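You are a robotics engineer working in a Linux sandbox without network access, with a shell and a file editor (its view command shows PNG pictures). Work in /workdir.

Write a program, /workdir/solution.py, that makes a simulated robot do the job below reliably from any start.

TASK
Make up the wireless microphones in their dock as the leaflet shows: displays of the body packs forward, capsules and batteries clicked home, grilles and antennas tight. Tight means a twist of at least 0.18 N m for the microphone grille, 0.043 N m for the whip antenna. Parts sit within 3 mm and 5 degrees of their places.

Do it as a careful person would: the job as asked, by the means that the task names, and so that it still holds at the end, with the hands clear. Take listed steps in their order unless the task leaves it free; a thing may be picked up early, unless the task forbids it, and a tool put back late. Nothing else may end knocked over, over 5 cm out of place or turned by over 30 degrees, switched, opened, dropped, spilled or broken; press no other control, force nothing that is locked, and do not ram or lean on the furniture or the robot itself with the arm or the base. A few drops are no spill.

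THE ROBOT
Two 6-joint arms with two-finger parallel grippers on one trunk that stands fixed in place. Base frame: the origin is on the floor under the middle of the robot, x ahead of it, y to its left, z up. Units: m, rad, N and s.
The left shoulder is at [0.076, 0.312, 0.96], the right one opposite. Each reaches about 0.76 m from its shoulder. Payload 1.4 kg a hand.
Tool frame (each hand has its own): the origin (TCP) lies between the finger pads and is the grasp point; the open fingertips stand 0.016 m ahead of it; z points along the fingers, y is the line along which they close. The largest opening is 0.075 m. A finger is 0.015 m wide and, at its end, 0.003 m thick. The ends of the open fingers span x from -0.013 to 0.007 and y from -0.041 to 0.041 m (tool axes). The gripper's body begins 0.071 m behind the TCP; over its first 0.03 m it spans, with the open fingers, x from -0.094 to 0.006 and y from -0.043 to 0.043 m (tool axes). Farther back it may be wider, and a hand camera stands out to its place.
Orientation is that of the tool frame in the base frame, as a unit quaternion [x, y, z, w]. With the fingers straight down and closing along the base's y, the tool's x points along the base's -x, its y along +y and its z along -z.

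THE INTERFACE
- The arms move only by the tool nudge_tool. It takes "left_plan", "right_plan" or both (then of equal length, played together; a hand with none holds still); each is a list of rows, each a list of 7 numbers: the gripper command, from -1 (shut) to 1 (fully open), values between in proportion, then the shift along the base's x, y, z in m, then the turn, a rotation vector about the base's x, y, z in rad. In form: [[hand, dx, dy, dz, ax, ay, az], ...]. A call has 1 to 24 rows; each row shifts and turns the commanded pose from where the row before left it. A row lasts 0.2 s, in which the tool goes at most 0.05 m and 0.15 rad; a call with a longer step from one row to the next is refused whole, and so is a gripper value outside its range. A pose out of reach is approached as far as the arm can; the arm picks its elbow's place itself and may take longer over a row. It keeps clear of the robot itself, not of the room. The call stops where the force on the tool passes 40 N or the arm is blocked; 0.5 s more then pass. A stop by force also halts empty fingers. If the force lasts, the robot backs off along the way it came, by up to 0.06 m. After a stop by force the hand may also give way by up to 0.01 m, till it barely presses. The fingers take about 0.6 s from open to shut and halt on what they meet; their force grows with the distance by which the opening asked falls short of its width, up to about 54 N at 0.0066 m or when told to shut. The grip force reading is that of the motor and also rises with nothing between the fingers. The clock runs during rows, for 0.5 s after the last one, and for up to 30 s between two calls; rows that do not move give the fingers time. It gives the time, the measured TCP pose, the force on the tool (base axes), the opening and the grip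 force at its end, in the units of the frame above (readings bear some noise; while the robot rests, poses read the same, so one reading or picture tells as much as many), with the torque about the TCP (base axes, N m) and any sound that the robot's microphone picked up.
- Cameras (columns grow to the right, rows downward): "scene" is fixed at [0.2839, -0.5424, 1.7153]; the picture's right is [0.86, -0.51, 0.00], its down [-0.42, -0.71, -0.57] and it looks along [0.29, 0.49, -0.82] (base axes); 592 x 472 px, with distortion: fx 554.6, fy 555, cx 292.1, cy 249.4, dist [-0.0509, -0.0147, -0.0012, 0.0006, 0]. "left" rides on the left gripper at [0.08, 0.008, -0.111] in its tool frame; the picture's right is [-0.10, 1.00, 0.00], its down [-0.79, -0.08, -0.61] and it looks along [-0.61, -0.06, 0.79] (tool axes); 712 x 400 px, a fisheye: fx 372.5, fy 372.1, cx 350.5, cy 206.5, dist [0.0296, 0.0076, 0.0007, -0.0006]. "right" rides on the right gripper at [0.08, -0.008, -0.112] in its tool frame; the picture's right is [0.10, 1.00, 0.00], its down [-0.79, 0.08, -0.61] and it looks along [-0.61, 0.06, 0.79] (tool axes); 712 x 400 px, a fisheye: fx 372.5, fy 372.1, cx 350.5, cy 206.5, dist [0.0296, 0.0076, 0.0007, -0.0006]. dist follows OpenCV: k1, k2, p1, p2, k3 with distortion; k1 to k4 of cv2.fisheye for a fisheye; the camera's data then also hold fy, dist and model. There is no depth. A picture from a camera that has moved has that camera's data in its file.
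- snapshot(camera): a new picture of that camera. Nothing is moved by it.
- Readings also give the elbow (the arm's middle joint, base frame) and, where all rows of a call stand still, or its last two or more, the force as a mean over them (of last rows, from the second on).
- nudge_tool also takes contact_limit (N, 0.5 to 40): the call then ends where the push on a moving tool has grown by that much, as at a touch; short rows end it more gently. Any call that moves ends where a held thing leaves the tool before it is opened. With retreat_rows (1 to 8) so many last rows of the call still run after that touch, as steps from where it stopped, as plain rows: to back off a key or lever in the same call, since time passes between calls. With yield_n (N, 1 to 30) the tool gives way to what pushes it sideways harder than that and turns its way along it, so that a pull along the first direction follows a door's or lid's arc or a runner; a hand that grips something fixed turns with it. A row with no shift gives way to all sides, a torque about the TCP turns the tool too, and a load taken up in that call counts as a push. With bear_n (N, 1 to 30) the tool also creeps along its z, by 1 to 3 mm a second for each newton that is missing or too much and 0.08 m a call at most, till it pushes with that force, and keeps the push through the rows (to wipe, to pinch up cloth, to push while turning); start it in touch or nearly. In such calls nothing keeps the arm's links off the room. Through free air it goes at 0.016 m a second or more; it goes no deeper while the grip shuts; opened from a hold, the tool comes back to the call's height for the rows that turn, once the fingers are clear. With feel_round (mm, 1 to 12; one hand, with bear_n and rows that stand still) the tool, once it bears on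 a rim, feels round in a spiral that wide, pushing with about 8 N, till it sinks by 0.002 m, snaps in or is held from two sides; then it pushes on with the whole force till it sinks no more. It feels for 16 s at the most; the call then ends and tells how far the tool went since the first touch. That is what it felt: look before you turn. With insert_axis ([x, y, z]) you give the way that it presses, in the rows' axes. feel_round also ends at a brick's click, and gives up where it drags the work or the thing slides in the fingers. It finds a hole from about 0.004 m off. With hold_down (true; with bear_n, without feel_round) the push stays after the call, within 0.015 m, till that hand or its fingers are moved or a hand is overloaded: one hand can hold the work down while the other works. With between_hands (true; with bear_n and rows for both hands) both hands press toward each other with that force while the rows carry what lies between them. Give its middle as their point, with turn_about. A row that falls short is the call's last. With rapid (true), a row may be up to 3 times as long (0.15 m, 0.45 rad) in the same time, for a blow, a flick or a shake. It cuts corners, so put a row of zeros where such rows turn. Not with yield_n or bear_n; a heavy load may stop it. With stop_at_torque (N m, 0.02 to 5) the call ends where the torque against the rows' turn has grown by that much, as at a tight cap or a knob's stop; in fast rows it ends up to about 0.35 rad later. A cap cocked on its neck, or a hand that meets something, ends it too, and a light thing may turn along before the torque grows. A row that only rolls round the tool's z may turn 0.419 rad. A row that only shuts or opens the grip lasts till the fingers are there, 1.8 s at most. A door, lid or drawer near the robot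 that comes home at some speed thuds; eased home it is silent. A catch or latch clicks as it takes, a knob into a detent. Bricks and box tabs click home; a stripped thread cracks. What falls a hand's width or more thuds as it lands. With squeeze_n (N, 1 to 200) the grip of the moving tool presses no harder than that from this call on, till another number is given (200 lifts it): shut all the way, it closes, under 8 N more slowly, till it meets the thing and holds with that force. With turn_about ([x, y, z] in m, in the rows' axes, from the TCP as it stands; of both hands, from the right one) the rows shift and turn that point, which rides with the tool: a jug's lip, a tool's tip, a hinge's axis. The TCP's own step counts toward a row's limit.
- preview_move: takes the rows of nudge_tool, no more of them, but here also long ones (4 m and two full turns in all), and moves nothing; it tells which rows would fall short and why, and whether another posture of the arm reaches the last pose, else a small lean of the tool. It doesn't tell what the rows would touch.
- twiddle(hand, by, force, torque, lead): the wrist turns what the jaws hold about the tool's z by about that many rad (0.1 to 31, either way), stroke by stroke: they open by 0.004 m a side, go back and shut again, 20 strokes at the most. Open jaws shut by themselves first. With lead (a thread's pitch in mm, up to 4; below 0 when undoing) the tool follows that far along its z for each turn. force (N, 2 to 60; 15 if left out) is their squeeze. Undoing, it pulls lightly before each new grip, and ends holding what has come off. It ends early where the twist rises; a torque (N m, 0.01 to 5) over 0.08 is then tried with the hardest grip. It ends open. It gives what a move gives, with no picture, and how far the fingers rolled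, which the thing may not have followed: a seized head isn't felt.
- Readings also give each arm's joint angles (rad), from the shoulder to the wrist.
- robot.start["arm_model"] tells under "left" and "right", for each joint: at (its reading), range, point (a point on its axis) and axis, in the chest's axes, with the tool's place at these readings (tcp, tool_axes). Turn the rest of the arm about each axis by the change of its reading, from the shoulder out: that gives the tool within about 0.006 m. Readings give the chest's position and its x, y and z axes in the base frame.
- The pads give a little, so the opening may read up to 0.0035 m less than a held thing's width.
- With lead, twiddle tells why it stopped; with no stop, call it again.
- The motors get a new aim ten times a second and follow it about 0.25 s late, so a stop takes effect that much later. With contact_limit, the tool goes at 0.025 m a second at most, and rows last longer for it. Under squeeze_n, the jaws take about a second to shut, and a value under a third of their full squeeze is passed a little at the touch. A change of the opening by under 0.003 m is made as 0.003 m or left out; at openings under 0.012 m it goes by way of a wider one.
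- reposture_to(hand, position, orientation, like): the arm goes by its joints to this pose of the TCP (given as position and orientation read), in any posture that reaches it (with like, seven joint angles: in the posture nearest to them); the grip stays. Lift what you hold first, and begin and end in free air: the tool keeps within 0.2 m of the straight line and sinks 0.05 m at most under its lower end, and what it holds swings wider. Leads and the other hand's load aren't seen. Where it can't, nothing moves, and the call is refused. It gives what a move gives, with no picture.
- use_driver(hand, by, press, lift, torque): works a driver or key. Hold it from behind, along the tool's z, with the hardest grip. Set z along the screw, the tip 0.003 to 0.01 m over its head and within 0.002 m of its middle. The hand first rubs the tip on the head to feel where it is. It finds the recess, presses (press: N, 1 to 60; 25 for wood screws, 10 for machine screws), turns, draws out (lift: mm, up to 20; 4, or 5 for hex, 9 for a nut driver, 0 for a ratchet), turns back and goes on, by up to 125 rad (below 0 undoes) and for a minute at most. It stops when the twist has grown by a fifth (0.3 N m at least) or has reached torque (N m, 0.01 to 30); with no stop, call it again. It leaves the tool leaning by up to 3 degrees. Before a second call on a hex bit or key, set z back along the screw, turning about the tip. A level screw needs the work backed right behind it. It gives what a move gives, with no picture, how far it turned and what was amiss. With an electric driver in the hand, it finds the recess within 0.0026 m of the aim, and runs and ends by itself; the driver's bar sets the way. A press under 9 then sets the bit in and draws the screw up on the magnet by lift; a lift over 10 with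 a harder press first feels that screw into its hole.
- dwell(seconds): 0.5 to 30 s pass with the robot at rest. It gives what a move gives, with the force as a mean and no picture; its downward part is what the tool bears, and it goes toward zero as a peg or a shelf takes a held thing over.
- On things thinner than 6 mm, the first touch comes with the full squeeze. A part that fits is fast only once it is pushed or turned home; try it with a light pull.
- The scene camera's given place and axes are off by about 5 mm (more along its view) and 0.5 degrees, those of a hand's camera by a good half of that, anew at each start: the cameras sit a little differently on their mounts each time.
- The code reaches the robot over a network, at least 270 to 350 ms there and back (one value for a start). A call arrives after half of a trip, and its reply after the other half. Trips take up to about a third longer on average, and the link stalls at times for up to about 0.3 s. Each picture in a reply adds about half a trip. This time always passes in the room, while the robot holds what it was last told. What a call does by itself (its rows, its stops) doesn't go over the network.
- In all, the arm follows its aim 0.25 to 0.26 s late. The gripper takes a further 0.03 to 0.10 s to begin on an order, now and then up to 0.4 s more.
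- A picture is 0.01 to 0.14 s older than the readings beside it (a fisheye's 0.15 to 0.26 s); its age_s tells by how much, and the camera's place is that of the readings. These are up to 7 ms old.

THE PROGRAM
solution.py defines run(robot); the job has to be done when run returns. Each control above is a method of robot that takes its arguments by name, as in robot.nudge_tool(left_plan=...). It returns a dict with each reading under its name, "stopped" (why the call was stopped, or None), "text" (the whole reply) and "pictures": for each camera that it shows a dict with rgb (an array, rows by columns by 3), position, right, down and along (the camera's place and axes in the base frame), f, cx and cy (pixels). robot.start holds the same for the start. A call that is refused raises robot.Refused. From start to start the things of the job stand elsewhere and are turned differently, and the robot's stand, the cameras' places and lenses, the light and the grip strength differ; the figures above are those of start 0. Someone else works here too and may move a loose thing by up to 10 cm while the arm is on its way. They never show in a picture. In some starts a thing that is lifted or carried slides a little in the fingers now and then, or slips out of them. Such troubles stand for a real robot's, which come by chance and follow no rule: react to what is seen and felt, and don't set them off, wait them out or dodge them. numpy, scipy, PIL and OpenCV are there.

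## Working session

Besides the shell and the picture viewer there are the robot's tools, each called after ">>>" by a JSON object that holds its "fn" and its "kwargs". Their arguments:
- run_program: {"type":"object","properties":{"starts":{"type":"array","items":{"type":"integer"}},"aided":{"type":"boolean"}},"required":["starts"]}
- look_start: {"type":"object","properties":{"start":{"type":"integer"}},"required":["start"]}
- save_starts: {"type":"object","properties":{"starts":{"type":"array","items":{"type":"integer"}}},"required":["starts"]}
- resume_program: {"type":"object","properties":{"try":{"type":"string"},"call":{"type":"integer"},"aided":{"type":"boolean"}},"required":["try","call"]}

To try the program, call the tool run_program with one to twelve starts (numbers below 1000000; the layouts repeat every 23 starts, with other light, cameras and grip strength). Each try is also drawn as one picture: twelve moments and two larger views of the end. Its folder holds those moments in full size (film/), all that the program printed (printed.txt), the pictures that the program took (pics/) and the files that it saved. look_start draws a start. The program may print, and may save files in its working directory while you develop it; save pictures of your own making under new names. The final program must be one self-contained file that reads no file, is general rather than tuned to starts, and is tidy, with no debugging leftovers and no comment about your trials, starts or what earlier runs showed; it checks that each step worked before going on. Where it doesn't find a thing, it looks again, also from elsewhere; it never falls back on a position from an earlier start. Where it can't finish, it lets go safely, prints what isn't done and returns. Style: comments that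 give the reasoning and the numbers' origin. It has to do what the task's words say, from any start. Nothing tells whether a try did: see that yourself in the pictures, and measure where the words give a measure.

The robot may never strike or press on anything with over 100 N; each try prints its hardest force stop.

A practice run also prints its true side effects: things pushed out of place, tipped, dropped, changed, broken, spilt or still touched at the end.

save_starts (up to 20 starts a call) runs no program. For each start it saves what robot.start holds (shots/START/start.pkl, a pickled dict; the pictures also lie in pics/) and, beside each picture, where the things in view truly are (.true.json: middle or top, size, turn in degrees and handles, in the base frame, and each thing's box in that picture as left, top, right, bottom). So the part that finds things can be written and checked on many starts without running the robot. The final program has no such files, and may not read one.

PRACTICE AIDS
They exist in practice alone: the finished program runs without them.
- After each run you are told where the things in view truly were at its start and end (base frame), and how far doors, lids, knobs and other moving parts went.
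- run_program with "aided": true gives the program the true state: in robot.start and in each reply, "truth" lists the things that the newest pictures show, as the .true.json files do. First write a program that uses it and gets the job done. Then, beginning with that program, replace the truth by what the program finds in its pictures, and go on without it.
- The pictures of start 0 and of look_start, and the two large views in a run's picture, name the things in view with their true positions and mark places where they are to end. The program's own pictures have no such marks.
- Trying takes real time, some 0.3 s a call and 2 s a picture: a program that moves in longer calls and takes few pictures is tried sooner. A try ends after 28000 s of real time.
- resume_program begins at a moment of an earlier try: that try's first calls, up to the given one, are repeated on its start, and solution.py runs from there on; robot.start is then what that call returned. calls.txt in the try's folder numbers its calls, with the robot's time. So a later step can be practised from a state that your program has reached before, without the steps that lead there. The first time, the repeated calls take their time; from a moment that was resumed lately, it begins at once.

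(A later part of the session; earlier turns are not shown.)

View /workdir/view/a.png

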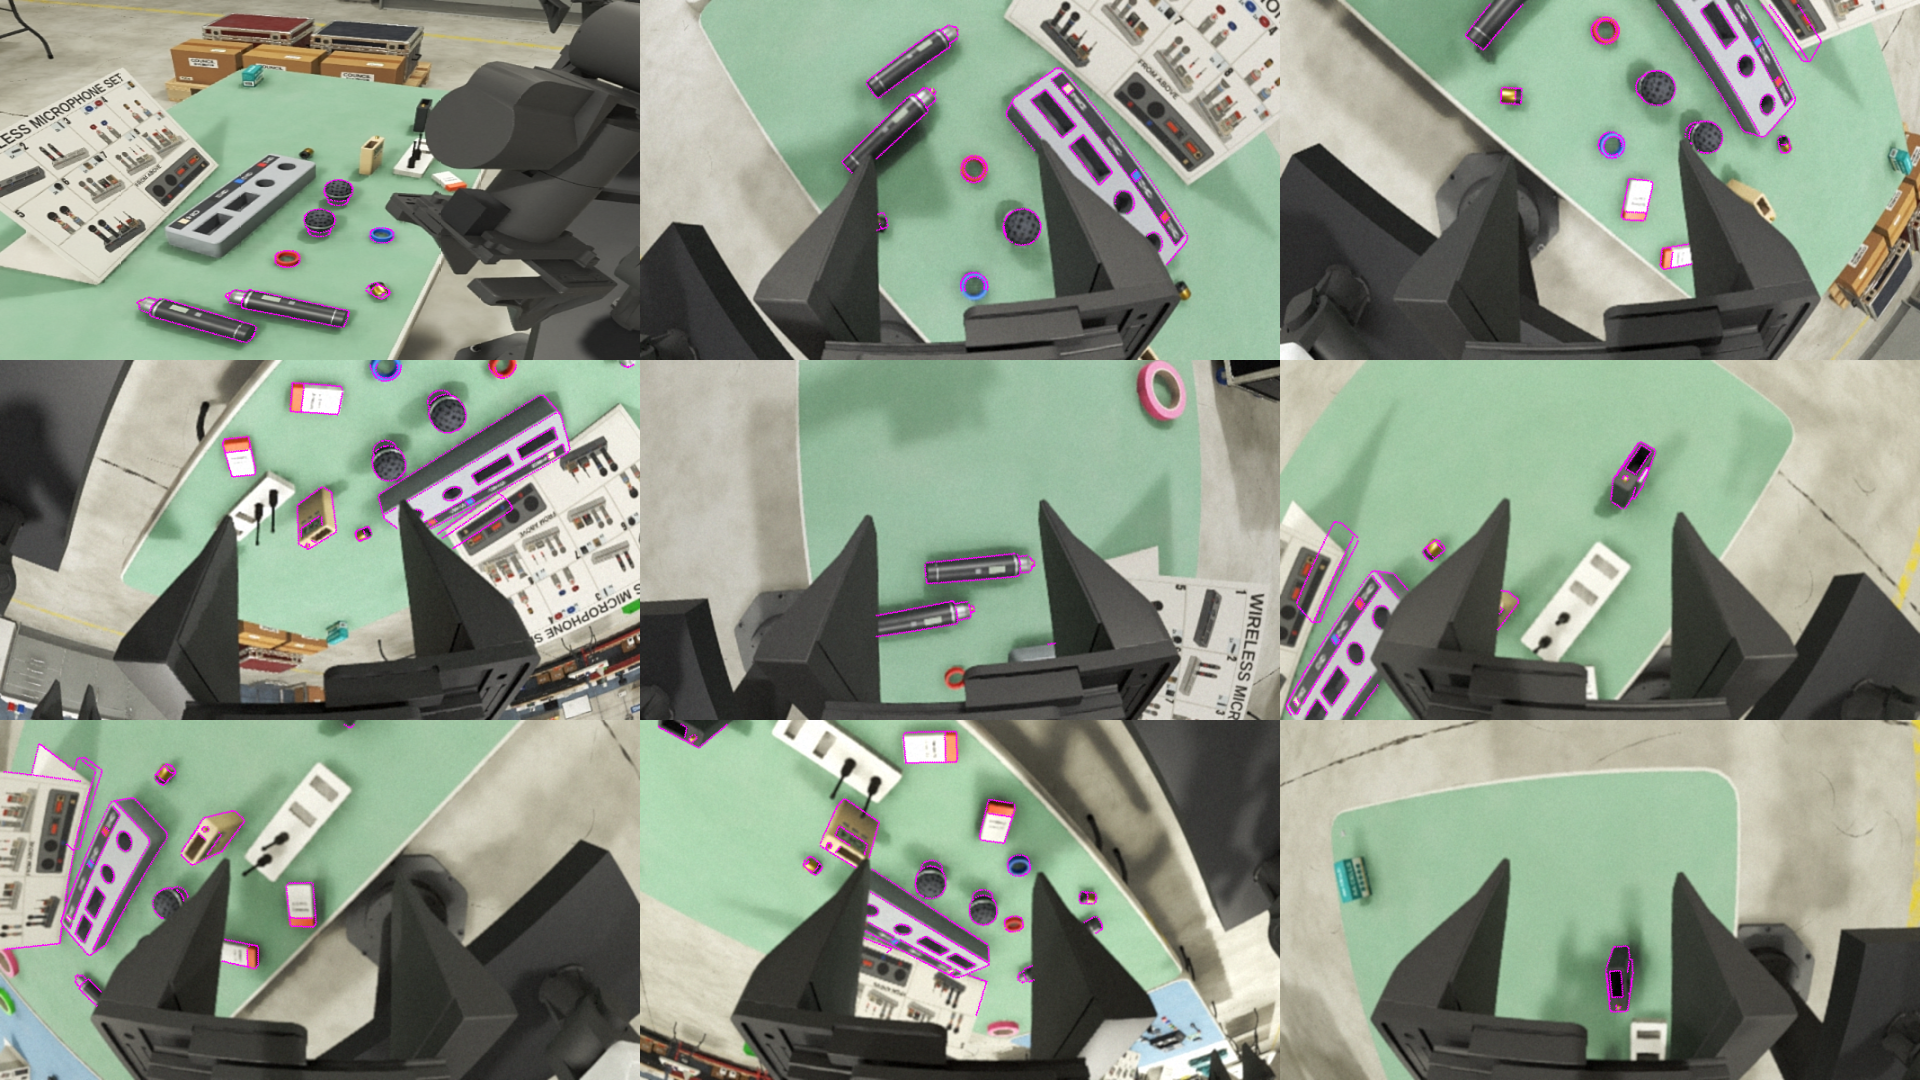

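```bash
cd /workdir && export OPENBLAS_NUM_THREADS=1 PYTHONPATH=$PYTHONPATH:dev; ls shots | wc -l; ls runs | wc -l; ls runs/061_start207 runs/060_start196 2>/dev/null | head -30; grep -h "look [12] " runs/06[02]*/dbg.txt runs/05[5-9]*/dbg.txt | grep -c leaflet; for f in runs/06[02]*/dbg.txt runs/05[0-9]*/dbg.txt; do grep -m1 "+leaflet" $f | awk '{print $2}'; done | sort -n | uniq -c; sed -n 1,40p dev/offline.py | cut -c1-200
```

```text
23
147
runs/060_start196:
calls.txt
dbg.txt
printed.txt

runs/061_start207:
calls.txt
printed.txt
0
      7 3
      1 4
      2 5
      4 7
# offline world from a saved start
import sys,pickle,json,glob,os
sys.path[:0]=['dev']
def load(*extra):
    G={}
    src=''.join(open(f).read() for f in sorted(glob.glob('/workdir/'+os.environ.get('SRC','src')+'/[a-y]_*.py'))+['/workdir/dev/dbg.py',*extra])
    open('/tmp/all.py','w').write(src); exec(compile(src,'/tmp/all.py','exec'),G); G['World'].look=G['_look']; return G
def read_log(d):
    f=open(d+'/log.pkl','rb'); out=[]
    while True:
        try: out.append(pickle.load(f))
        except (EOFError,pickle.UnpicklingError): return out[0],out[1:]
class Tape:
    """Plays a run's replies back, whatever is asked."""
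    class Refused(Exception): pass
    def __init__(s,run,at=0):
        s.d=sorted(glob.glob(f'/workdir/runs/{run}*'))[-1]; s.start,log=read_log(s.d); s.log=[e for e in log if e[0]>at]
    def __getattr__(s,name):
        def call(**kw):
            if not s.log: raise SystemExit('tape ended')
            n,nm,k,r,look=s.log.pop(0)
            if nm!=name: raise SystemExit('tape diverged at %d'%n)
            return dict(r,pictures={k['camera']:pickle.load(open(f'{s.d}/ov/{look:03d}.pkl','rb'))['picture']} if nm=='snapshot' else {})
        return call
class Fake:
    class Refused(Exception): pass
    def __init__(s,n):
        s.start=pickle.load(open(f'/workdir/shots/{n}/start.pkl','rb'))
        s.truth=[t for c in ('scene','left','right') for t in json.load(open(f'/workdir/shots/{n}/pics/000_{c}.true.json'))['things']]
```

```bash
cd /workdir && export OPENBLAS_NUM_THREADS=1 PYTHONPATH=$PYTHONPATH:dev; grep -m4 "   look" runs/060_start196/dbg.txt | cut -c1-250; ls runs/06[02]*/dbg.txt runs/05[0-9]*/dbg.txt | wc -l; ls shots | tr '\n' ' '; cat > dev/t98.py <<'EOF'
# first scene look: which large things are found, over seeds
from offline import *
G=load(); globals().update(G); G['print']=lambda *a,**k:0
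import builtins,time; print=builtins.print
from fnd import errors
for n in sys.argv[2:]:
    out=[]
    for seed in range(int(sys.argv[1])):
        r=Fake(n); r.snapshot=lambda camera:r.start; w=World(r); w.rng=np.random.default_rng(seed)
        w.lost=[t for t in w.lost if t.shape in LARGE]; t0=time.time(); w.look(); s=''
        for sh in LARGE:
            t=w.all(sh); x=[x for x in r.truth if TRUE_SHAPES.get(x['name']) is sh or sh is LEAFLET and 'leafl' in x['name']]
            s+='-' if not t else sh.name[0].upper() if not x or np.linalg.norm((x[0]['centre']-t[0].middle)[:2])<.04 else '!'
        out.append(s)
    print(n,*out,'%.1fs'%(time.time()-t0),flush=True)
EOF
L=$(ls shots | sort -n); python3 dev/t98.py 4 $(echo "$L" | awk 'NR%2') > /tmp/o1 2>&1 & python3 dev/t98.py 4 $(echo "$L" | awk 'NR%2==0') > /tmp/o2 2>&1; wait; cat /tmp/o1 /tmp/o2 | sort -n
```

```text
   look 1 [1] scene 4.3s  
   look 2 [6] scene 0.3s  
   look 3 [11] left 0.5s  
   look 4 [14] left 1.3s  
55
0 1 10 11 12 13 14 15 16 17 18 19 2 20 21 22 3 4 5 6 7 8 9 0 LDH LDH LDH LDH 1.3s
1 -D- -D- -D- LD- 1.0s
2 LDH LDH LDH LDH 1.3s
3 LD- -D- LD- -D- 1.3s
4 LD- LD- LD- LD- 1.1s
5 LDH LDH LDH LDH 1.3s
6 LD- LD- LD- LD- 1.3s
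7 LDH LDH LDH LDH 1.2s
8 LD- LD- LD- LD- 1.1s
9 -DH --H -DH --H 1.4s
10 -DH -DH LDH -DH 1.1s
11 LDH LDH LDH LDH 1.1s
12 L-- -D- LD- LD- 0.8s
13 LD- LD- -D- LD- 1.0s
14 LDH LDH LDH LDH 1.0s
15 LDH -DH -DH -DH 1.2s
16 -D- -D- -D- LD- 0.9s
17 LDH LDH LDH LDH 1.1s
18 LDH LDH -DH LDH 1.1s
19 -DH LDH LDH LDH 1.2s
20 LDH LDH LDH -DH 1.2s
21 LD- -D- -D- -D- 1.0s
22 -DH LDH -DH -DH 1.3s
```

```bash
cd /workdir && export OPENBLAS_NUM_THREADS=1 PYTHONPATH=$PYTHONPATH:dev; cat > dev/t99.py <<'EOF'
# why the leaflet is missed in the first scene look
from offline import *
G=load(); globals().update(G); G['print']=lambda *a,**k:0
import builtins,time; print=builtins.print
op=Sight.polish; log=[]
def polish(s,cv,th,offers):
    tr=[]; of=G['fit_alone']
    def fa(*a): r=of(*a); tr.append((a[2],*r)); return r
    G['fit_alone']=fa; r=op(s,cv,th,offers); G['fit_alone']=of
    if th.shape is LEAFLET: log.append((offers,[(a,T,l,g,cv.stands_free(LEAFLET,T),cv.rate(LEAFLET,T[None]).evidence[0]) for a,T,l,g in tr],r))
    return r
Sight.polish=polish
for n in sys.argv[2:]:
    res=[]
    for seed in range(int(sys.argv[1])):
        log=[]; r=Fake(n); r.snapshot=lambda camera:r.start; w=World(r); w.rng=np.random.default_rng(seed)
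        w.lost=[t for t in w.lost if t.shape in LARGE]; w.look(); res.append((w.all(LEAFLET),log))
    good=next((t[0].T for t,_ in res if t),None)
    if good is None: print(n,'never'); continue
    f=lambda T:'(%.0f %.0f %.0f)'%(*(inverse(good)@T)[:2,3]*1e3,gap(T,good)[5]/DEG)
    for t,log in res:
        print(n,'FOUND' if t else 'missed',' '.join('%.0f%s'%(o[0],f(o[2])) for l in log for o in l[0]))
        for a,T,l,g,fr,ev in sorted([x for l in log for x in l[1]],key=lambda x:-x[3]*x[5])[:2]: print('      ',f(a),'->',f(T),'agreed %.2f free %.2f ev %.0f'%(g,fr,ev))
EOF
python3 dev/t99.py 4 1 10 15 16 > /tmp/o1 2>&1 & python3 dev/t99.py 4 21 22 3 9 > /tmp/o2 2>&1; wait; cat /tmp/o1 /tmp/o2
```

```text
1 missed 6696(-105 -1 -51) 6650(-194 82 -55) 6480(-167 109 -67) 6087(-146 -82 -70) 6044(-113 149 -57)
       (-75 -26 -28) -> (-56 -37 -18) agreed 0.34 free 0.70 ev 6438
       (-113 149 -57) -> (-115 164 -58) agreed 0.37 free 0.31 ev 5477
1 missed 6844(-195 86 -50) 6813(-196 82 -53) 6630(-195 89 -55) 5644(-227 -116 -87)
       (-211 125 -78) -> (-223 138 -85) agreed 0.34 free 0.56 ev 5671
       (-227 -116 -87) -> (-204 -118 -84) agreed 0.37 free 0.65 ev 4691
1 missed 6631(-185 69 -51) 6601(-114 97 -61) 5642(-21 158 -55) 5502(-234 -116 -85) 5131(-183 76 -96)
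       (-89 67 -38) -> (-90 69 -37) agreed 0.26 free 0.52 ev 6292
       (-156 44 -28) -> (-153 41 -23) agreed 0.29 free 0.50 ev 5678
1 FOUND 6891(-173 89 -55) 6740(-199 84 -54) 6737(-25 -9 -15)
       (-25 -9 -15) -> (-11 -4 -2) agreed 0.87 free 0.83 ev 6472
       (13 -11 8) -> (14 -10 6) agreed 0.56 free 0.62 ev 5277
10 missed 4221(124 26 34) 4084(69 76 41) 4039(167 -102 66) 3859(169 -109 64) 2972(-26 64 44)
       (145 -133 43) -> (137 -123 45) agreed 0.50 free 0.47 ev 3921
       (146 -140 41) -> (135 -126 44) agreed 0.44 free 0.47 ev 3827
10 missed 5029(169 -139 50) 4224(190 -177 24) 3675(205 -17 67) 3609(-19 52 18)
       (-57 48 -5) -> (-50 22 -4) agreed 0.66 free 0.40 ev 3115
       (139 -163 27) -> (121 -173 28) agreed 0.45 free 0.43 ev 3719
10 FOUND 4123(136 -128 45) 3867(171 -103 66) 3840(65 24 32)
       (29 10 9) -> (2 -0 1) agreed 0.95 free 0.80 ev 3809
       (148 -134 43) -> (138 -122 45) agreed 0.47 free 0.47 ev 3907
10 missed 4880(197 -169 48) 3941(153 -177 34) 3787(89 -201 32) 3205(76 -192 31)
       (104 -166 54) -> (91 -164 54) agreed 0.56 free 0.39 ev 3249
       (89 -201 32) -> (79 -194 29) agreed 0.58 free 0.36 ev 3035
15 FOUND 12345(16 0 11) 11117(105 10 28) 10124(-8 -64 12)
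       (16 0 11) -> (6 -9 1) agreed 0.83 free 0.69 ev 11860
       (-22 1 -12) -> (-6 -4 -5) agreed 0.70 free 0.62 ev 11508
15 missed 11670(27 -20 21) 11270(99 13 26) 8999(-7 -89 25)
       (-11 -27 -2) -> (-4 -10 -3) agreed 0.75 free 0.67 ev 11786
       (27 -20 21) -> (1 -19 15) agreed 0.61 free 0.44 ev 11683
15 missed 12306(33 4 23) 12272(34 3 22) 9871(44 -91 38) 9643(57 -87 38)
       (-5 -3 -0) -> (-4 -9 -2) agreed 0.75 free 0.68 ev 12011
       (-4 -4 -1) -> (-4 -9 -3) agreed 0.73 free 0.68 ev 11992
15 missed 11040(98 9 26) 10890(12 -56 24)
       (-25 -64 1) -> (-24 -26 6) agreed 0.59 free 0.50 ev 10638
       (61 0 3) -> (49 -10 -0) agreed 0.54 free 0.70 ev 11127
16 missed 9055(134 -120 39) 8495(75 -173 15) 8493(135 -32 51) 8475(153 -53 62)
       (134 -120 39) -> (117 -113 41) agreed 0.34 free 0.64 ev 8320
       (75 -173 15) -> (57 -166 12) agreed 0.32 free 0.51 ev 7533
16 missed 9076(137 -119 39) 8731(139 -29 52) 8691(118 -104 45) 8683(106 -33 52)
       (118 -104 45) -> (117 -110 43) agreed 0.36 free 0.64 ev 8240
       (137 -119 39) -> (118 -112 40) agreed 0.30 free 0.64 ev 8393
16 missed 8700(130 -28 53) 8547(80 -176 13) 8197(126 -8 59)
       (102 -54 30) -> (101 -65 26) agreed 0.38 free 0.63 ev 7282
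       (139 28 82) -> (137 24 87) agreed 0.40 free 0.28 ev 6849
16 FOUND 10125(4 -4 16) 8876(116 -106 43) 8690(137 -28 53)
       (-35 -7 -7) -> (-0 -14 -2) agreed 0.88 free 0.78 ev 10651
       (4 -4 16) -> (-1 -8 7) agreed 0.62 free 0.54 ev 10054
21 FOUND 5281(-118 -5 -40) 5151(-137 1 -45) 5053(-82 64 -50) 4920(-16 69 -26) 4508(-150 -62 -69) 4386(-147 -65 -66)
       (21 59 -3) -> (22 22 -0) agreed 0.75 free 0.72 ev 4580
       (-85 -23 -17) -> (-74 -12 -14) agreed 0.42 free 0.82 ev 4947
21 missed 4956(-135 39 -40) 4939(-79 60 -48) 4774(-143 50 -46) 4631(-150 50 -47) 3677(-139 -134 -62)
       (-101 20 -17) -> (-90 11 -12) agreed 0.40 free 0.64 ev 4238
       (-143 50 -46) -> (-147 26 -42) agreed 0.34 free 0.62 ev 4863
21 missed 5365(-90 -2 -24) 5075(-125 -8 -39) 4505(-154 49 -46) 4323(-74 -42 -70) 3785(-37 205 -64)
       (-52 -10 -1) -> (-42 6 0) agreed 0.59 free 0.68 ev 4286
       (-90 -2 -24) -> (-78 -1 -18) agreed 0.41 free 0.77 ev 5017
21 missed 5266(-112 14 -44) 4483(-156 78 -60) 3918(-23 -61 -53) 3854(-26 -59 -57) 3709(31 205 -58)
       (-79 -7 -21) -> (-66 -5 -15) agreed 0.50 free 0.81 ev 4989
       (-40 -23 -80) -> (-37 -29 -82) agreed 0.52 free 0.46 ev 3236
22 missed 8117(150 -167 21) 6921(182 -92 84) 6418(187 -113 69) 5757(-38 71 47)
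       (150 -167 21) -> (145 -161 21) agreed 0.29 free 0.56 ev 7296
       (182 -92 84) -> (166 -100 78) agreed 0.41 free 0.49 ev 4980
22 FOUND 8433(111 -145 33) 7386(61 19 30)
       (24 7 8) -> (4 -5 1) agreed 0.91 free 0.80 ev 7551
       (61 19 30) -> (58 26 26) agreed 0.33 free 0.53 ev 6594
22 missed 7965(137 -37 62) 7911(84 -130 43) 6990(160 -64 50) 6216(-42 15 28)
       (-79 4 5) -> (-80 -3 3) agreed 0.49 free 0.48 ev 4944
       (178 -30 73) -> (180 -35 75) agreed 0.37 free 0.58 ev 6472
22 missed 7302(67 -138 34) 7024(14 -41 38) 6745(72 -172 16) 4908(59 -196 24)
       (-20 -58 15) -> (-19 -44 18) agreed 0.51 free 0.41 ev 5277
       (14 -41 38) -> (7 -39 37) agreed 0.42 free 0.42 ev 6318
3 FOUND 11934(41 32 29) 11482(-10 -10 5) 10759(113 41 72)
       (4 21 6) -> (-1 4 1) agreed 0.82 free 0.84 ev 11753
       (-10 -10 5) -> (-7 4 -0) agreed 0.84 free 0.83 ev 11447
3 missed 10894(124 50 57) 10825(-19 19 17) 10764(127 -11 53) 9126(75 -64 43) 8145(173 -54 65) 8027(155 -52 69)
       (-58 15 -6) -> (-38 12 -6) agreed 0.64 free 0.54 ev 10091
       (-19 19 17) -> (-39 3 9) agreed 0.54 free 0.51 ev 9852
3 FOUND 11466(-9 25 14) 11032(114 4 61) 10834(134 46 59)
       (-9 25 14) -> (-5 5 1) agreed 0.84 free 0.82 ev 11465
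       (-47 24 -9) -> (-40 15 -7) agreed 0.70 free 0.51 ev 10054
3 missed 11095(99 30 55) 10920(119 6 48) 10842(-17 12 12) 10044(167 9 70) 8053(44 -61 40)
       (-17 12 12) -> (-38 5 2) agreed 0.68 free 0.58 ev 10249
       (-55 11 -11) -> (-37 8 -6) agreed 0.66 free 0.55 ev 10200
9 never
```

```bash
cd /workdir && export OPENBLAS_NUM_THREADS=1 PYTHONPATH=$PYTHONPATH:dev && cp -r src dev/src_063a && python3 - <<'EOF'
from ed import edit
edit('src/b_shapes.py',
('''    """A `mottled` shape shows many other colours besides those of its solids."""

    def __init__(self, name, solids, mottled=False):
        self.name, self.solids, self.mottled = name, solids, mottled
''','''    """A `mottled` shape shows many other colours besides those of its solids. If it is large, it would fit in many ways
    into its own picture; then a `fringe` of points (mm) just outside its edges says where the table should show."""

    def __init__(self, name, solids, mottled=False, fringe=()):
        self.name, self.solids, self.mottled, self.fringe = name, solids, mottled, np.multiply(fringe, MM)
'''))
edit('src/c_vision2.py',
('''            return self.rate(shape, poses, swatch_count).evidence.reshape(tries.shape[:-1])
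''','''            worth = self.rate(shape, poses, swatch_count).evidence
            if len(shape.fringe):
                at, in_picture = self.under(self.view.project(place(poses, shape.fringe)))
                worth *= 0.2 + np.mean(in_picture & (self.table[at] < 4), 1)
            return worth.reshape(tries.shape[:-1])
'''))
edit('src/e_sight.py',
('''brick((-210, 210), (0, 193), (0, 1), PAPER)], mottled=True)
''','''brick((-210, 210), (0, 193), (0, 1), PAPER)], mottled=True,
                fringe=[(x, -15, 0) for x in range(-210, 211, 30)] + [(x, 0.53 * z, z) for x in (-225, 225) for z in range(0, 200, 25)])
'''),
('''        if shape in (DOCK, HOLDER, HANDLE):
''','''        if shape in LARGE + [HANDLE]:
'''))
EOF
cat > dev/t98.sh <<'EOF'
L=$(ls shots | sort -n); python3 dev/t98.py 4 $(echo "$L" | awk 'NR%2') > /tmp/o1 2>&1 & python3 dev/t98.py 4 $(echo "$L" | awk 'NR%2==0') > /tmp/o2 2>&1; wait; cat /tmp/o1 /tmp/o2 | sort -n | grep -v "^[0-9]* \(LD. \)\{4\}"
EOF
sh dev/t98.sh
```

```text
9 LDH --H LDH --H 1.6s
12 L-- LD- LD- LD- 1.0s
15 -DH LDH LDH LDH 1.3s
16 -D- LD- LD- -D- 1.4s
20 LDH LDH LDH -DH 1.6s
22 -DH -DH LDH -DH 1.3s
```

```bash
cd /workdir && export OPENBLAS_NUM_THREADS=1 PYTHONPATH=$PYTHONPATH:dev; python3 dev/t99.py 4 9 15 16 > /tmp/o1 2>&1 & python3 dev/t99.py 4 20 22 > /tmp/o2 2>&1; wait; cat /tmp/o1 /tmp/o2; python3 -c "
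import cv2,numpy as np
cv2.imwrite('view/a.png',np.hstack([cv2.resize(cv2.imread(f'shots/{n}/pics/000_scene.png'),None,fx=.7,fy=.7,interpolation=cv2.INTER_AREA) for n in (9,16,20,22)]))"
```

```text
9 FOUND 6533(158 -147 50) 6520(171 -144 49) 5846(210 -124 56) 4403(5 -8 7)
       (21 7 1) -> (-9 6 0) agreed 0.96 free 0.72 ev 4292
       (5 -8 7) -> (-8 7 1) agreed 0.96 free 0.72 ev 4249
9 missed 6663(158 -150 48) 6349(190 -147 56) 4986(151 -69 65)
       (128 -100 42) -> (111 -92 40) agreed 0.48 free 0.49 ev 5315
       (205 -112 79) -> (196 -90 86) agreed 0.50 free 0.60 ev 4935
9 FOUND 6632(161 -142 46) 5438(192 -95 80) 4300(222 20 76) 3594(-75 -47 19)
       (-4 -18 19) -> (-13 -22 17) agreed 0.62 free 0.49 ev 4610
       (41 -3 19) -> (12 -16 10) agreed 0.62 free 0.71 ev 4462
9 missed 6338(162 -153 44) 5872(138 -154 38) 5114(185 -172 51) 4684(201 33 90)
       (201 -24 90) -> (192 -38 87) agreed 0.52 free 0.64 ev 5085
       (200 -71 90) -> (199 -65 91) agreed 0.51 free 0.64 ev 4983
15 missed 8557(49 -100 40) 7108(211 45 75) 6671(26 -162 27)
       (49 -100 40) -> (31 -89 38) agreed 0.37 free 0.46 ev 9243
       (15 -118 17) -> (11 -86 20) agreed 0.36 free 0.51 ev 8990
15 FOUND 11819(18 -6 3)
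       (33 -9 0) -> (4 -9 -0) agreed 0.83 free 0.72 ev 12059
       (18 -6 3) -> (4 -9 0) agreed 0.82 free 0.72 ev 12041
15 FOUND 12493(17 -12 1) 11629(18 -17 -0)
       (17 -12 1) -> (4 -9 0) agreed 0.83 free 0.72 ev 12071
       (18 -17 -0) -> (4 -9 -0) agreed 0.82 free 0.72 ev 12054
15 FOUND 11772(14 -23 -2) 10519(119 13 34)
       (14 -23 -2) -> (4 -9 -0) agreed 0.84 free 0.72 ev 12055
       (33 -9 -0) -> (4 -9 -0) agreed 0.82 free 0.72 ev 12056
16 missed 8490(121 -120 40) 8441(92 -180 11) 7810(85 -182 7) 7804(140 -129 45)
       (85 -182 7) -> (80 -177 1) agreed 0.45 free 0.50 ev 6904
       (92 -180 11) -> (81 -177 2) agreed 0.43 free 0.50 ev 7001
16 FOUND 10939(32 -28 4) 10477(36 -31 4) 7919(86 -184 9)
       (-20 -14 1) -> (2 -14 -1) agreed 0.87 free 0.80 ev 10795
       (36 -31 4) -> (9 -14 1) agreed 0.87 free 0.82 ev 10733
16 FOUND 10571(19 -23 6) 8152(105 -184 14)
       (26 -14 -4) -> (7 -14 -0) agreed 0.86 free 0.82 ev 10728
       (-32 -11 -4) -> (-0 -14 -2) agreed 0.88 free 0.79 ev 10509
16 missed 9240(119 -170 20) 8456(97 -180 12) 8278(109 -185 15) 7982(144 -99 51)
       (152 -150 43) -> (138 -130 46) agreed 0.34 free 0.65 ev 7797
       (144 -99 51) -> (146 -109 49) agreed 0.31 free 0.64 ev 7379
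20 FOUND 13564(14 -7 3) 11478(139 -103 40) 11443(120 -84 35)
       (14 -7 3) -> (8 -6 0) agreed 0.90 free 0.84 ev 13889
       (37 -6 0) -> (7 -6 -0) agreed 0.90 free 0.84 ev 13786
20 FOUND 11800(156 -36 56) 11701(205 -22 83) 10876(-46 -16 1)
       (31 -6 0) -> (7 -6 -0) agreed 0.90 free 0.84 ev 13804
       (-1 -6 0) -> (3 -7 -1) agreed 0.84 free 0.81 ev 13621
20 FOUND 14219(43 -11 6) 13383(-10 -8 2) 11645(167 -38 70)
       (37 -6 0) -> (7 -6 -0) agreed 0.89 free 0.84 ev 13829
       (43 -11 6) -> (8 -6 0) agreed 0.88 free 0.84 ev 13834
20 missed 13075(91 -70 32) 12018(159 -36 70) 10552(190 -59 62) 10106(163 -105 46)
       (201 -22 85) -> (211 -5 88) agreed 0.44 free 0.67 ev 10871
       (201 -17 79) -> (201 3 80) agreed 0.40 free 0.56 ev 11646
22 missed 8214(212 -52 72) 7455(157 -67 47) 7137(203 -88 85) 6619(176 -130 38)
       (212 -52 72) -> (183 -45 73) agreed 0.41 free 0.60 ev 7043
       (175 -72 73) -> (175 -55 75) agreed 0.37 free 0.60 ev 6486
22 missed 8220(173 -192 20) 8047(80 -105 42) 6801(88 -111 40) 6767(167 -131 62)
       (182 -60 70) -> (179 -45 74) agreed 0.37 free 0.59 ev 6701
       (80 -105 42) -> (49 -110 40) agreed 0.34 free 0.47 ev 6976
22 FOUND 8055(135 -43 62) 7222(9 -31 8) 7068(77 -26 12)
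       (9 -31 8) -> (4 -6 1) agreed 0.92 free 0.80 ev 7602
       (33 -5 1) -> (3 -6 -0) agreed 0.92 free 0.83 ev 7576
22 missed 8230(88 -129 47) 7527(93 -108 43) 6361(215 -120 69)
       (88 -129 47) -> (74 -133 46) agreed 0.34 free 0.50 ev 6038
       (94 -112 46) -> (85 -109 47) agreed 0.26 free 0.51 ev 7118
```

View /workdir/view/a.png

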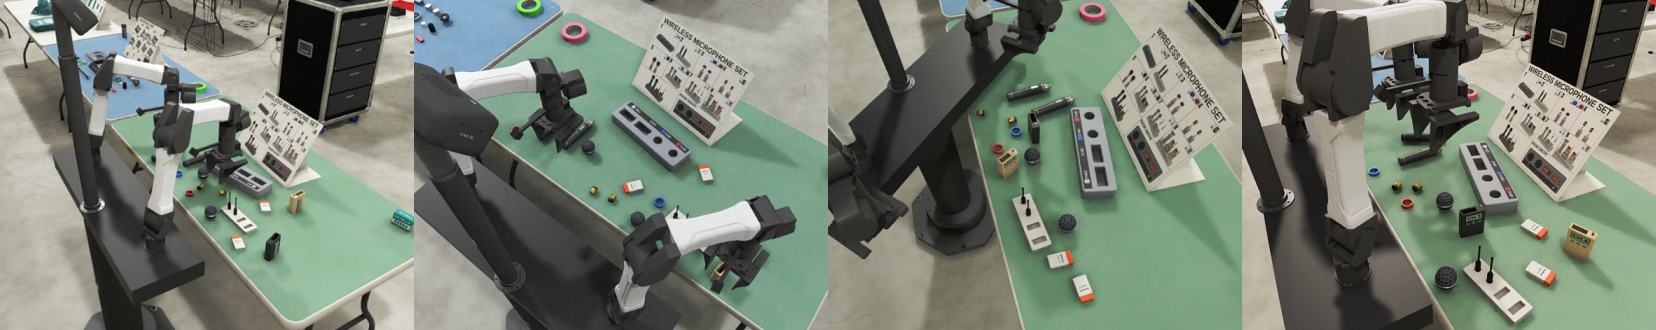

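```bash
cd /workdir && export OPENBLAS_NUM_THREADS=1 PYTHONPATH=$PYTHONPATH:dev && python3 - <<'EOF'
from ed import edit
edit('src/c_vision2.py',
('''        xy = self.view.on_level(self.view.rays(2 * np.c_[columns, rows]), TABLE_Z + place(rest, shape.centre)[2])[:, :2]
''','''        level = TABLE_Z + min(place(rest, shape.centre)[2], 0.05)  # of a tall thing only the foot shows against the table
        xy = self.view.on_level(self.view.rays(2 * np.c_[columns, rows]), level)[:, :2]
'''))
edit('src/e_sight.py',
('''        # Of two things that seem to stand in one place, the smaller is a piece of the larger or its shadow.
        for small, large in product([t for t in self.things if t.parent is None], repeat=2):
            if small.shape.radius < large.shape.radius:
                if large.shape.distance(place(inverse(large.T) @ small.T, small.shape.skin)).min() < -5 * MM:
''','''        # Of two things that seem to stand in one place, the smaller is a piece of the larger or its shadow. The
        # leaflet is too thin for that to show, so whatever touches it when it is found is sought anew.
        for small, large in product([t for t in self.things if t.parent is None], repeat=2):
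            if small.shape.radius < large.shape.radius:
                least = 2 * MM if large.shape is LEAFLET and large in found and not small.seat else -5 * MM
                if large.shape.distance(place(inverse(large.T) @ small.T, small.shape.skin)).min() < least:
'''))
EOF
sh dev/t98.sh; for s in 1 3; do (SEED=$s python3 dev/fnd.py 26 | grep -v "^  " ) & (SEED=$((s-1)) python3 dev/fnd.py 26 | grep -v "^  "); wait; done
```

```text
1 LD- -D- LD- LD- 1.0s
9 -DH LDH --H --H 1.6s
12 LD- LD- LD- L-- 0.8s
26 11s rms 0.6 lost [] off []
26 14s rms 0.6 lost [] off []
26 11s rms 0.6 lost [] off []
26 14s rms 0.6 lost [] off []
```

```bash
cd /workdir && export OPENBLAS_NUM_THREADS=1 PYTHONPATH=$PYTHONPATH:dev; for s in 0 1 2; do echo seed $s; SEED=$s sh dev/fall.sh | grep -v "^   \(bare\|align\)\|lost \[\] off \[\]"; done
```

```text
seed 0
   overlap battery holder
   overlap black pack handle
33 12s rms 1.7 lost [] off ['battery 3']
66 10s rms 2.0 lost [] off ['capsule 7 tilt0/90']
seed 1
   overlap battery holder
   overlap battery holder
   overlap battery holder
   overlap black pack handle
   overlap black pack handle
   overlap capsule beige pack
33 10s rms 1.7 lost [] off ['battery 3']
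66 12s rms 1.2 lost ['capsule'] off []
67 14s rms 2.8 lost [] off ['handle 4', 'handle 5', 'capsule 3', 'black pack 4', 'grille 3']
seed 2
   overlap battery holder
   overlap black pack handle
   overlap black pack handle
28 11s rms 1.7 lost [] off ['grille 4']
33 14s rms 1.7 lost [] off ['battery 4']
66 10s rms 0.8 lost ['capsule'] off []
67 13s rms 2.3 lost [] off ['handle 4', 'beige pack 3 yaw-5', 'black pack 4', 'battery 694 tilt90/90']
```

```bash
cd /workdir && export OPENBLAS_NUM_THREADS=1 PYTHONPATH=$PYTHONPATH:dev; cat dev/final.sh; sh dev/build.sh dev/props.py; python3 dev/lint.py 2>&1 | tail -5; (python3 dev/dry.py -f0.1 3 2>&1 | tail -4 | cut -c1-200) & (python3 dev/t92.py 5 2>&1 | tail -4 | cut -c1-200); wait
```

```text
#!/bin/sh
cd /workdir; cat dev/head.py src/[a-y]_*.py dev/tail.py | grep -v '# DEV$' > solution.py; python3 -m py_compile solution.py && python3 dev/lint.py solution.py; wc -l solution.py
t=862 calls=407 looks=0 done=['the dock', 'CH2 handle', 'CH4 beige pack', 'CH4 antenna', 'CH4 battery']
5 INJECTED drop of beige pack on red ring - | CH4 beige pack: (injected) | the beige pack slipped out of the right hand | INJECTED drop of beige pack on holder - | the beige pack slipped out of the le
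L3 cpu 127 t 2224 looks 224:   relocate beige pack []
```

```bash
cd /workdir
rm -rf dev/src_063a; cp -r src dev/src_063; sh dev/prune.sh runs/062_* >/dev/null 2>&1; du -sh runs; df -h /workdir | tail -1; grep -c INJECTED solution.py
```

```text
669M	runs
/dev/vda        252G  3.0G   79G   4% /
1
```

>>> {"fn": "run_program", "kwargs": {"starts": [162,164,166,168], "aided": true}}

```text
start 162: the program ran to its end; ended at 1210 s after 618 calls; force stops 0; side effects: none; picture: runs/063_start162/film.png
truly, at the start (base frame, m): charging dock middle [0.558, -0.013, 0.765], turned 110.0 degrees; microphone handle middle [0.45, 0.206, 0.758], turned -81.0 degrees; red channel ring middle [0.338, 0.135, 0.748], turned 65.0 degrees; microphone handle middle [0.424, 0.291, 0.758], turned -85.0 degrees; blue channel ring middle [0.371, -0.037, 0.748], turned -72.0 degrees; black body pack middle [0.561, -0.435, 0.786], turned 71.0 degrees; beige body pack middle [0.291, -0.443, 0.786], turned -87.0 degrees; microphone capsule middle [0.451, -0.263, 0.752], turned -132.0 degrees; microphone grille middle [0.458, -0.44, 0.77], turned -142.0 degrees; microphone capsule middle [0.33, 0.058, 0.752], turned -39.0 degrees; microphone grille middle [0.355, -0.173, 0.77], turned -31.0 degrees; whip antenna middle [0.38, -0.276, 0.788], turned -90.0 degrees; slim battery middle [0.629, -0.251, 0.749], turned -96.0 degrees; whip antenna middle [0.38, -0.316, 0.788], turned -90.0 degrees; slim battery middle [0.528, -0.249, 0.749], turned -9.0 degrees; parts holder middle [0.38, -0.338, 0.75], turned -90.0 degrees
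truly, at the end (base frame, m): charging dock middle [0.539, -0.05, 0.765], turned 126.0 degrees; microphone handle middle [0.71, -0.127, 0.759], turned -5.0 degrees; red channel ring middle [0.338, 0.135, 0.748], turned 65.0 degrees; microphone handle middle [0.561, -0.093, 0.834], turned -104.0 degrees; blue channel ring middle [0.371, -0.037, 0.748], turned -72.0 degrees; black body pack middle [0.561, -0.435, 0.786], turned 71.0 degrees; beige body pack middle [0.465, 0.034, 0.796], turned 127.0 degrees; microphone capsule middle [0.459, -0.27, 0.753], turned -42.0 degrees; microphone grille middle [0.458, -0.44, 0.77], turned -142.0 degrees; microphone capsule middle [0.33, 0.058, 0.752], turned -39.0 degrees; microphone grille middle [0.355, -0.173, 0.77], turned -31.0 degrees; whip antenna middle [0.678, -0.043, 0.749], turned -93.0 degrees; slim battery middle [0.629, -0.251, 0.749], turned -96.0 degrees; whip antenna middle [0.379, -0.315, 0.788], turned -90.0 degrees; slim battery middle [0.472, 0.028, 0.817], turned 127.0 degrees; parts holder middle [0.38, -0.337, 0.75], turned -90.0 degrees
t=1210 calls=618 looks=124 done=['the dock', 'CH2 handle', 'CH4 beige pack', 'CH4 battery']

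start 164: the program ran to its end; ended at 1164 s after 643 calls; force stops 0; side effects: none; picture: runs/063_start164/film.png
truly, at the start (base frame, m): charging dock middle [0.642, 0.121, 0.765], turned 86.0 degrees; microphone handle middle [0.46, 0.366, 0.758], turned -86.0 degrees; red channel ring middle [0.51, 0.25, 0.748], turned 64.0 degrees; microphone handle middle [0.556, 0.433, 0.758], turned -90.0 degrees; blue channel ring middle [0.404, 0.129, 0.748], turned -90.0 degrees; black body pack middle [0.47, -0.362, 0.786], turned 95.0 degrees; beige body pack middle [0.506, -0.11, 0.786], turned -92.0 degrees; microphone capsule middle [0.36, 0.279, 0.752], turned 128.0 degrees; microphone grille middle [0.501, 0.149, 0.77], turned -154.0 degrees; microphone capsule middle [0.638, -0.118, 0.752], turned -93.0 degrees; microphone grille middle [0.512, 0.039, 0.77], turned -79.0 degrees; whip antenna middle [0.43, -0.126, 0.788], turned -90.0 degrees; slim battery middle [0.373, 0.039, 0.749], turned -54.0 degrees; whip antenna middle [0.43, -0.166, 0.788], turned -90.0 degrees; slim battery middle [0.352, -0.103, 0.749], turned -136.0 degrees; parts holder middle [0.43, -0.188, 0.75], turned -90.0 degrees
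truly, at the end (base frame, m): charging dock middle [0.642, 0.121, 0.765], turned 86.0 degrees; microphone handle middle [0.627, -0.001, 0.834], turned -140.0 degrees; red channel ring middle [0.51, 0.25, 0.748], turned 64.0 degrees; microphone handle middle [0.556, 0.433, 0.758], turned -90.0 degrees; black body pack middle [0.634, 0.151, 0.796], turned 86.0 degrees; beige body pack middle [0.506, -0.11, 0.786], turned -92.0 degrees; microphone capsule middle [0.36, 0.279, 0.752], turned 128.0 degrees; microphone grille middle [0.501, 0.149, 0.77], turned -154.0 degrees; microphone capsule middle [0.638, -0.118, 0.752], turned -93.0 degrees; microphone grille middle [0.512, 0.039, 0.77], turned -79.0 degrees; whip antenna middle [0.712, -0.07, 0.748], turned 121.0 degrees; slim battery middle [0.635, 0.142, 0.817], turned 86.0 degrees; whip antenna middle [0.43, -0.166, 0.788], turned -90.0 degrees; slim battery middle [0.352, -0.103, 0.749], turned -136.0 degrees
t=1164 calls=643 looks=131 done=['the dock', 'CH1 handle', 'CH3 black pack', 'CH3 battery']

start 166: the program ran to its end; ended at 1597 s after 830 calls; force stops 0; side effects: none; picture: runs/063_start166/film.png
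truly, at the start (base frame, m): charging dock middle [0.577, -0.155, 0.765], turned -88.0 degrees; microphone handle middle [0.49, 0.101, 0.758], turned -96.0 degrees; red channel ring middle [0.476, 0.031, 0.748], turned -40.0 degrees; microphone handle middle [0.53, 0.208, 0.758], turned -125.0 degrees; blue channel ring middle [0.479, -0.063, 0.748], turned 160.0 degrees; black body pack middle [0.392, -0.173, 0.786], turned 104.0 degrees; beige body pack middle [0.417, -0.297, 0.786], turned 96.0 degrees; microphone capsule middle [0.476, -0.161, 0.752], turned -42.0 degrees; microphone grille middle [0.476, -0.227, 0.77], turned -88.0 degrees; microphone capsule middle [0.63, 0.056, 0.752], turned -65.0 degrees; microphone grille middle [0.693, -0.547, 0.77], turned 6.0 degrees; whip antenna middle [0.48, -0.376, 0.788], turned -90.0 degrees; slim battery middle [0.54, -0.502, 0.773], turned -127.0 degrees; whip antenna middle [0.48, -0.416, 0.788], turned -90.0 degrees; slim battery middle [0.405, -0.406, 0.749], turned 46.0 degrees; parts holder middle [0.48, -0.438, 0.75], turned -90.0 degrees
truly, at the end (base frame, m): charging dock middle [0.558, -0.162, 0.765], turned -81.0 degrees; microphone handle middle [0.547, -0.04, 0.834], turned -90.0 degrees; red channel ring middle [0.503, -0.355, 0.758], turned -66.0 degrees; microphone handle middle [0.53, 0.208, 0.758], turned -125.0 degrees; blue channel ring middle [0.461, -0.063, 0.748], turned 162.0 degrees; black body pack middle [0.564, -0.451, 0.756], turned 88.0 degrees; beige body pack middle [0.415, -0.298, 0.787], turned 99.0 degrees; microphone capsule middle [0.547, -0.04, 0.921], turned 128.0 degrees; microphone grille middle [0.465, -0.222, 0.77], turned -100.0 degrees; microphone capsule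 middle [0.63, 0.056, 0.752], turned -65.0 degrees; microphone grille middle [0.693, -0.547, 0.77], turned 6.0 degrees; whip antenna middle [0.479, -0.373, 0.788], turned -94.0 degrees; slim battery middle [0.439, 0.145, 0.773], turned -40.0 degrees; whip antenna middle [0.476, -0.413, 0.788], turned -72.0 degrees; slim battery middle [0.405, -0.406, 0.749], turned 46.0 degrees; parts holder middle [0.475, -0.435, 0.75], turned -94.0 degrees
t=1597 calls=830 looks=154 done=['the dock', 'CH1 handle', 'CH1 capsule']

start 168: the program ran to its end; ended at 655 s after 318 calls; force stops 0; side effects: none; picture: runs/063_start168/film.png
truly, at the start (base frame, m): charging dock middle [0.627, -0.04, 0.765], turned 87.0 degrees; microphone handle middle [0.558, 0.201, 0.758], turned -88.0 degrees; red channel ring middle [0.371, 0.216, 0.748], turned 151.0 degrees; microphone handle middle [0.521, 0.294, 0.758], turned -94.0 degrees; blue channel ring middle [0.405, 0.149, 0.748], turned 81.0 degrees; black body pack middle [0.531, -0.407, 0.786], turned 73.0 degrees; beige body pack middle [0.356, -0.378, 0.786], turned 125.0 degrees; microphone capsule middle [0.357, -0.028, 0.752], turned -31.0 degrees; microphone grille middle [0.461, -0.199, 0.77], turned -8.0 degrees; microphone capsule middle [0.416, -0.116, 0.752], turned -9.0 degrees; microphone grille middle [0.665, -0.455, 0.77], turned 77.0 degrees; whip antenna middle [0.43, -0.276, 0.788], turned -90.0 degrees; slim battery middle [0.483, -0.287, 0.773], turned -59.0 degrees; whip antenna middle [0.43, -0.316, 0.788], turned -90.0 degrees; slim battery middle [0.616, -0.28, 0.749], turned -12.0 degrees; parts holder middle [0.43, -0.338, 0.75], turned -90.0 degrees
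truly, at the end (base frame, m): charging dock middle [0.627, -0.04, 0.765], turned 87.0 degrees; microphone handle middle [0.728, -0.02, 0.759], turned 165.0 degrees; red channel ring middle [0.371, 0.216, 0.748], turned 151.0 degrees; microphone handle middle [0.521, 0.294, 0.758], turned -94.0 degrees; blue channel ring middle [0.405, 0.149, 0.748], turned 81.0 degrees; black body pack middle [0.619, -0.009, 0.797], turned 87.0 degrees; beige body pack middle [0.355, -0.378, 0.787], turned 124.0 degrees; microphone capsule middle [0.357, -0.028, 0.752], turned -31.0 degrees; microphone grille middle [0.461, -0.199, 0.77], turned -8.0 degrees; microphone capsule middle [0.416, -0.116, 0.752], turned -9.0 degrees; microphone grille middle [0.665, -0.455, 0.77], turned 77.0 degrees; whip antenna middle [0.43, -0.276, 0.788], turned -90.0 degrees; slim battery middle [0.483, -0.287, 0.773], turned -59.0 degrees; whip antenna middle [0.43, -0.316, 0.788], turned -90.0 degrees; slim battery middle [0.616, -0.28, 0.749], turned -12.0 degrees; parts holder middle [0.43, -0.338, 0.75], turned -90.0 degrees
t=654 calls=318 looks=70 done=['the dock', 'CH3 black pack']
```

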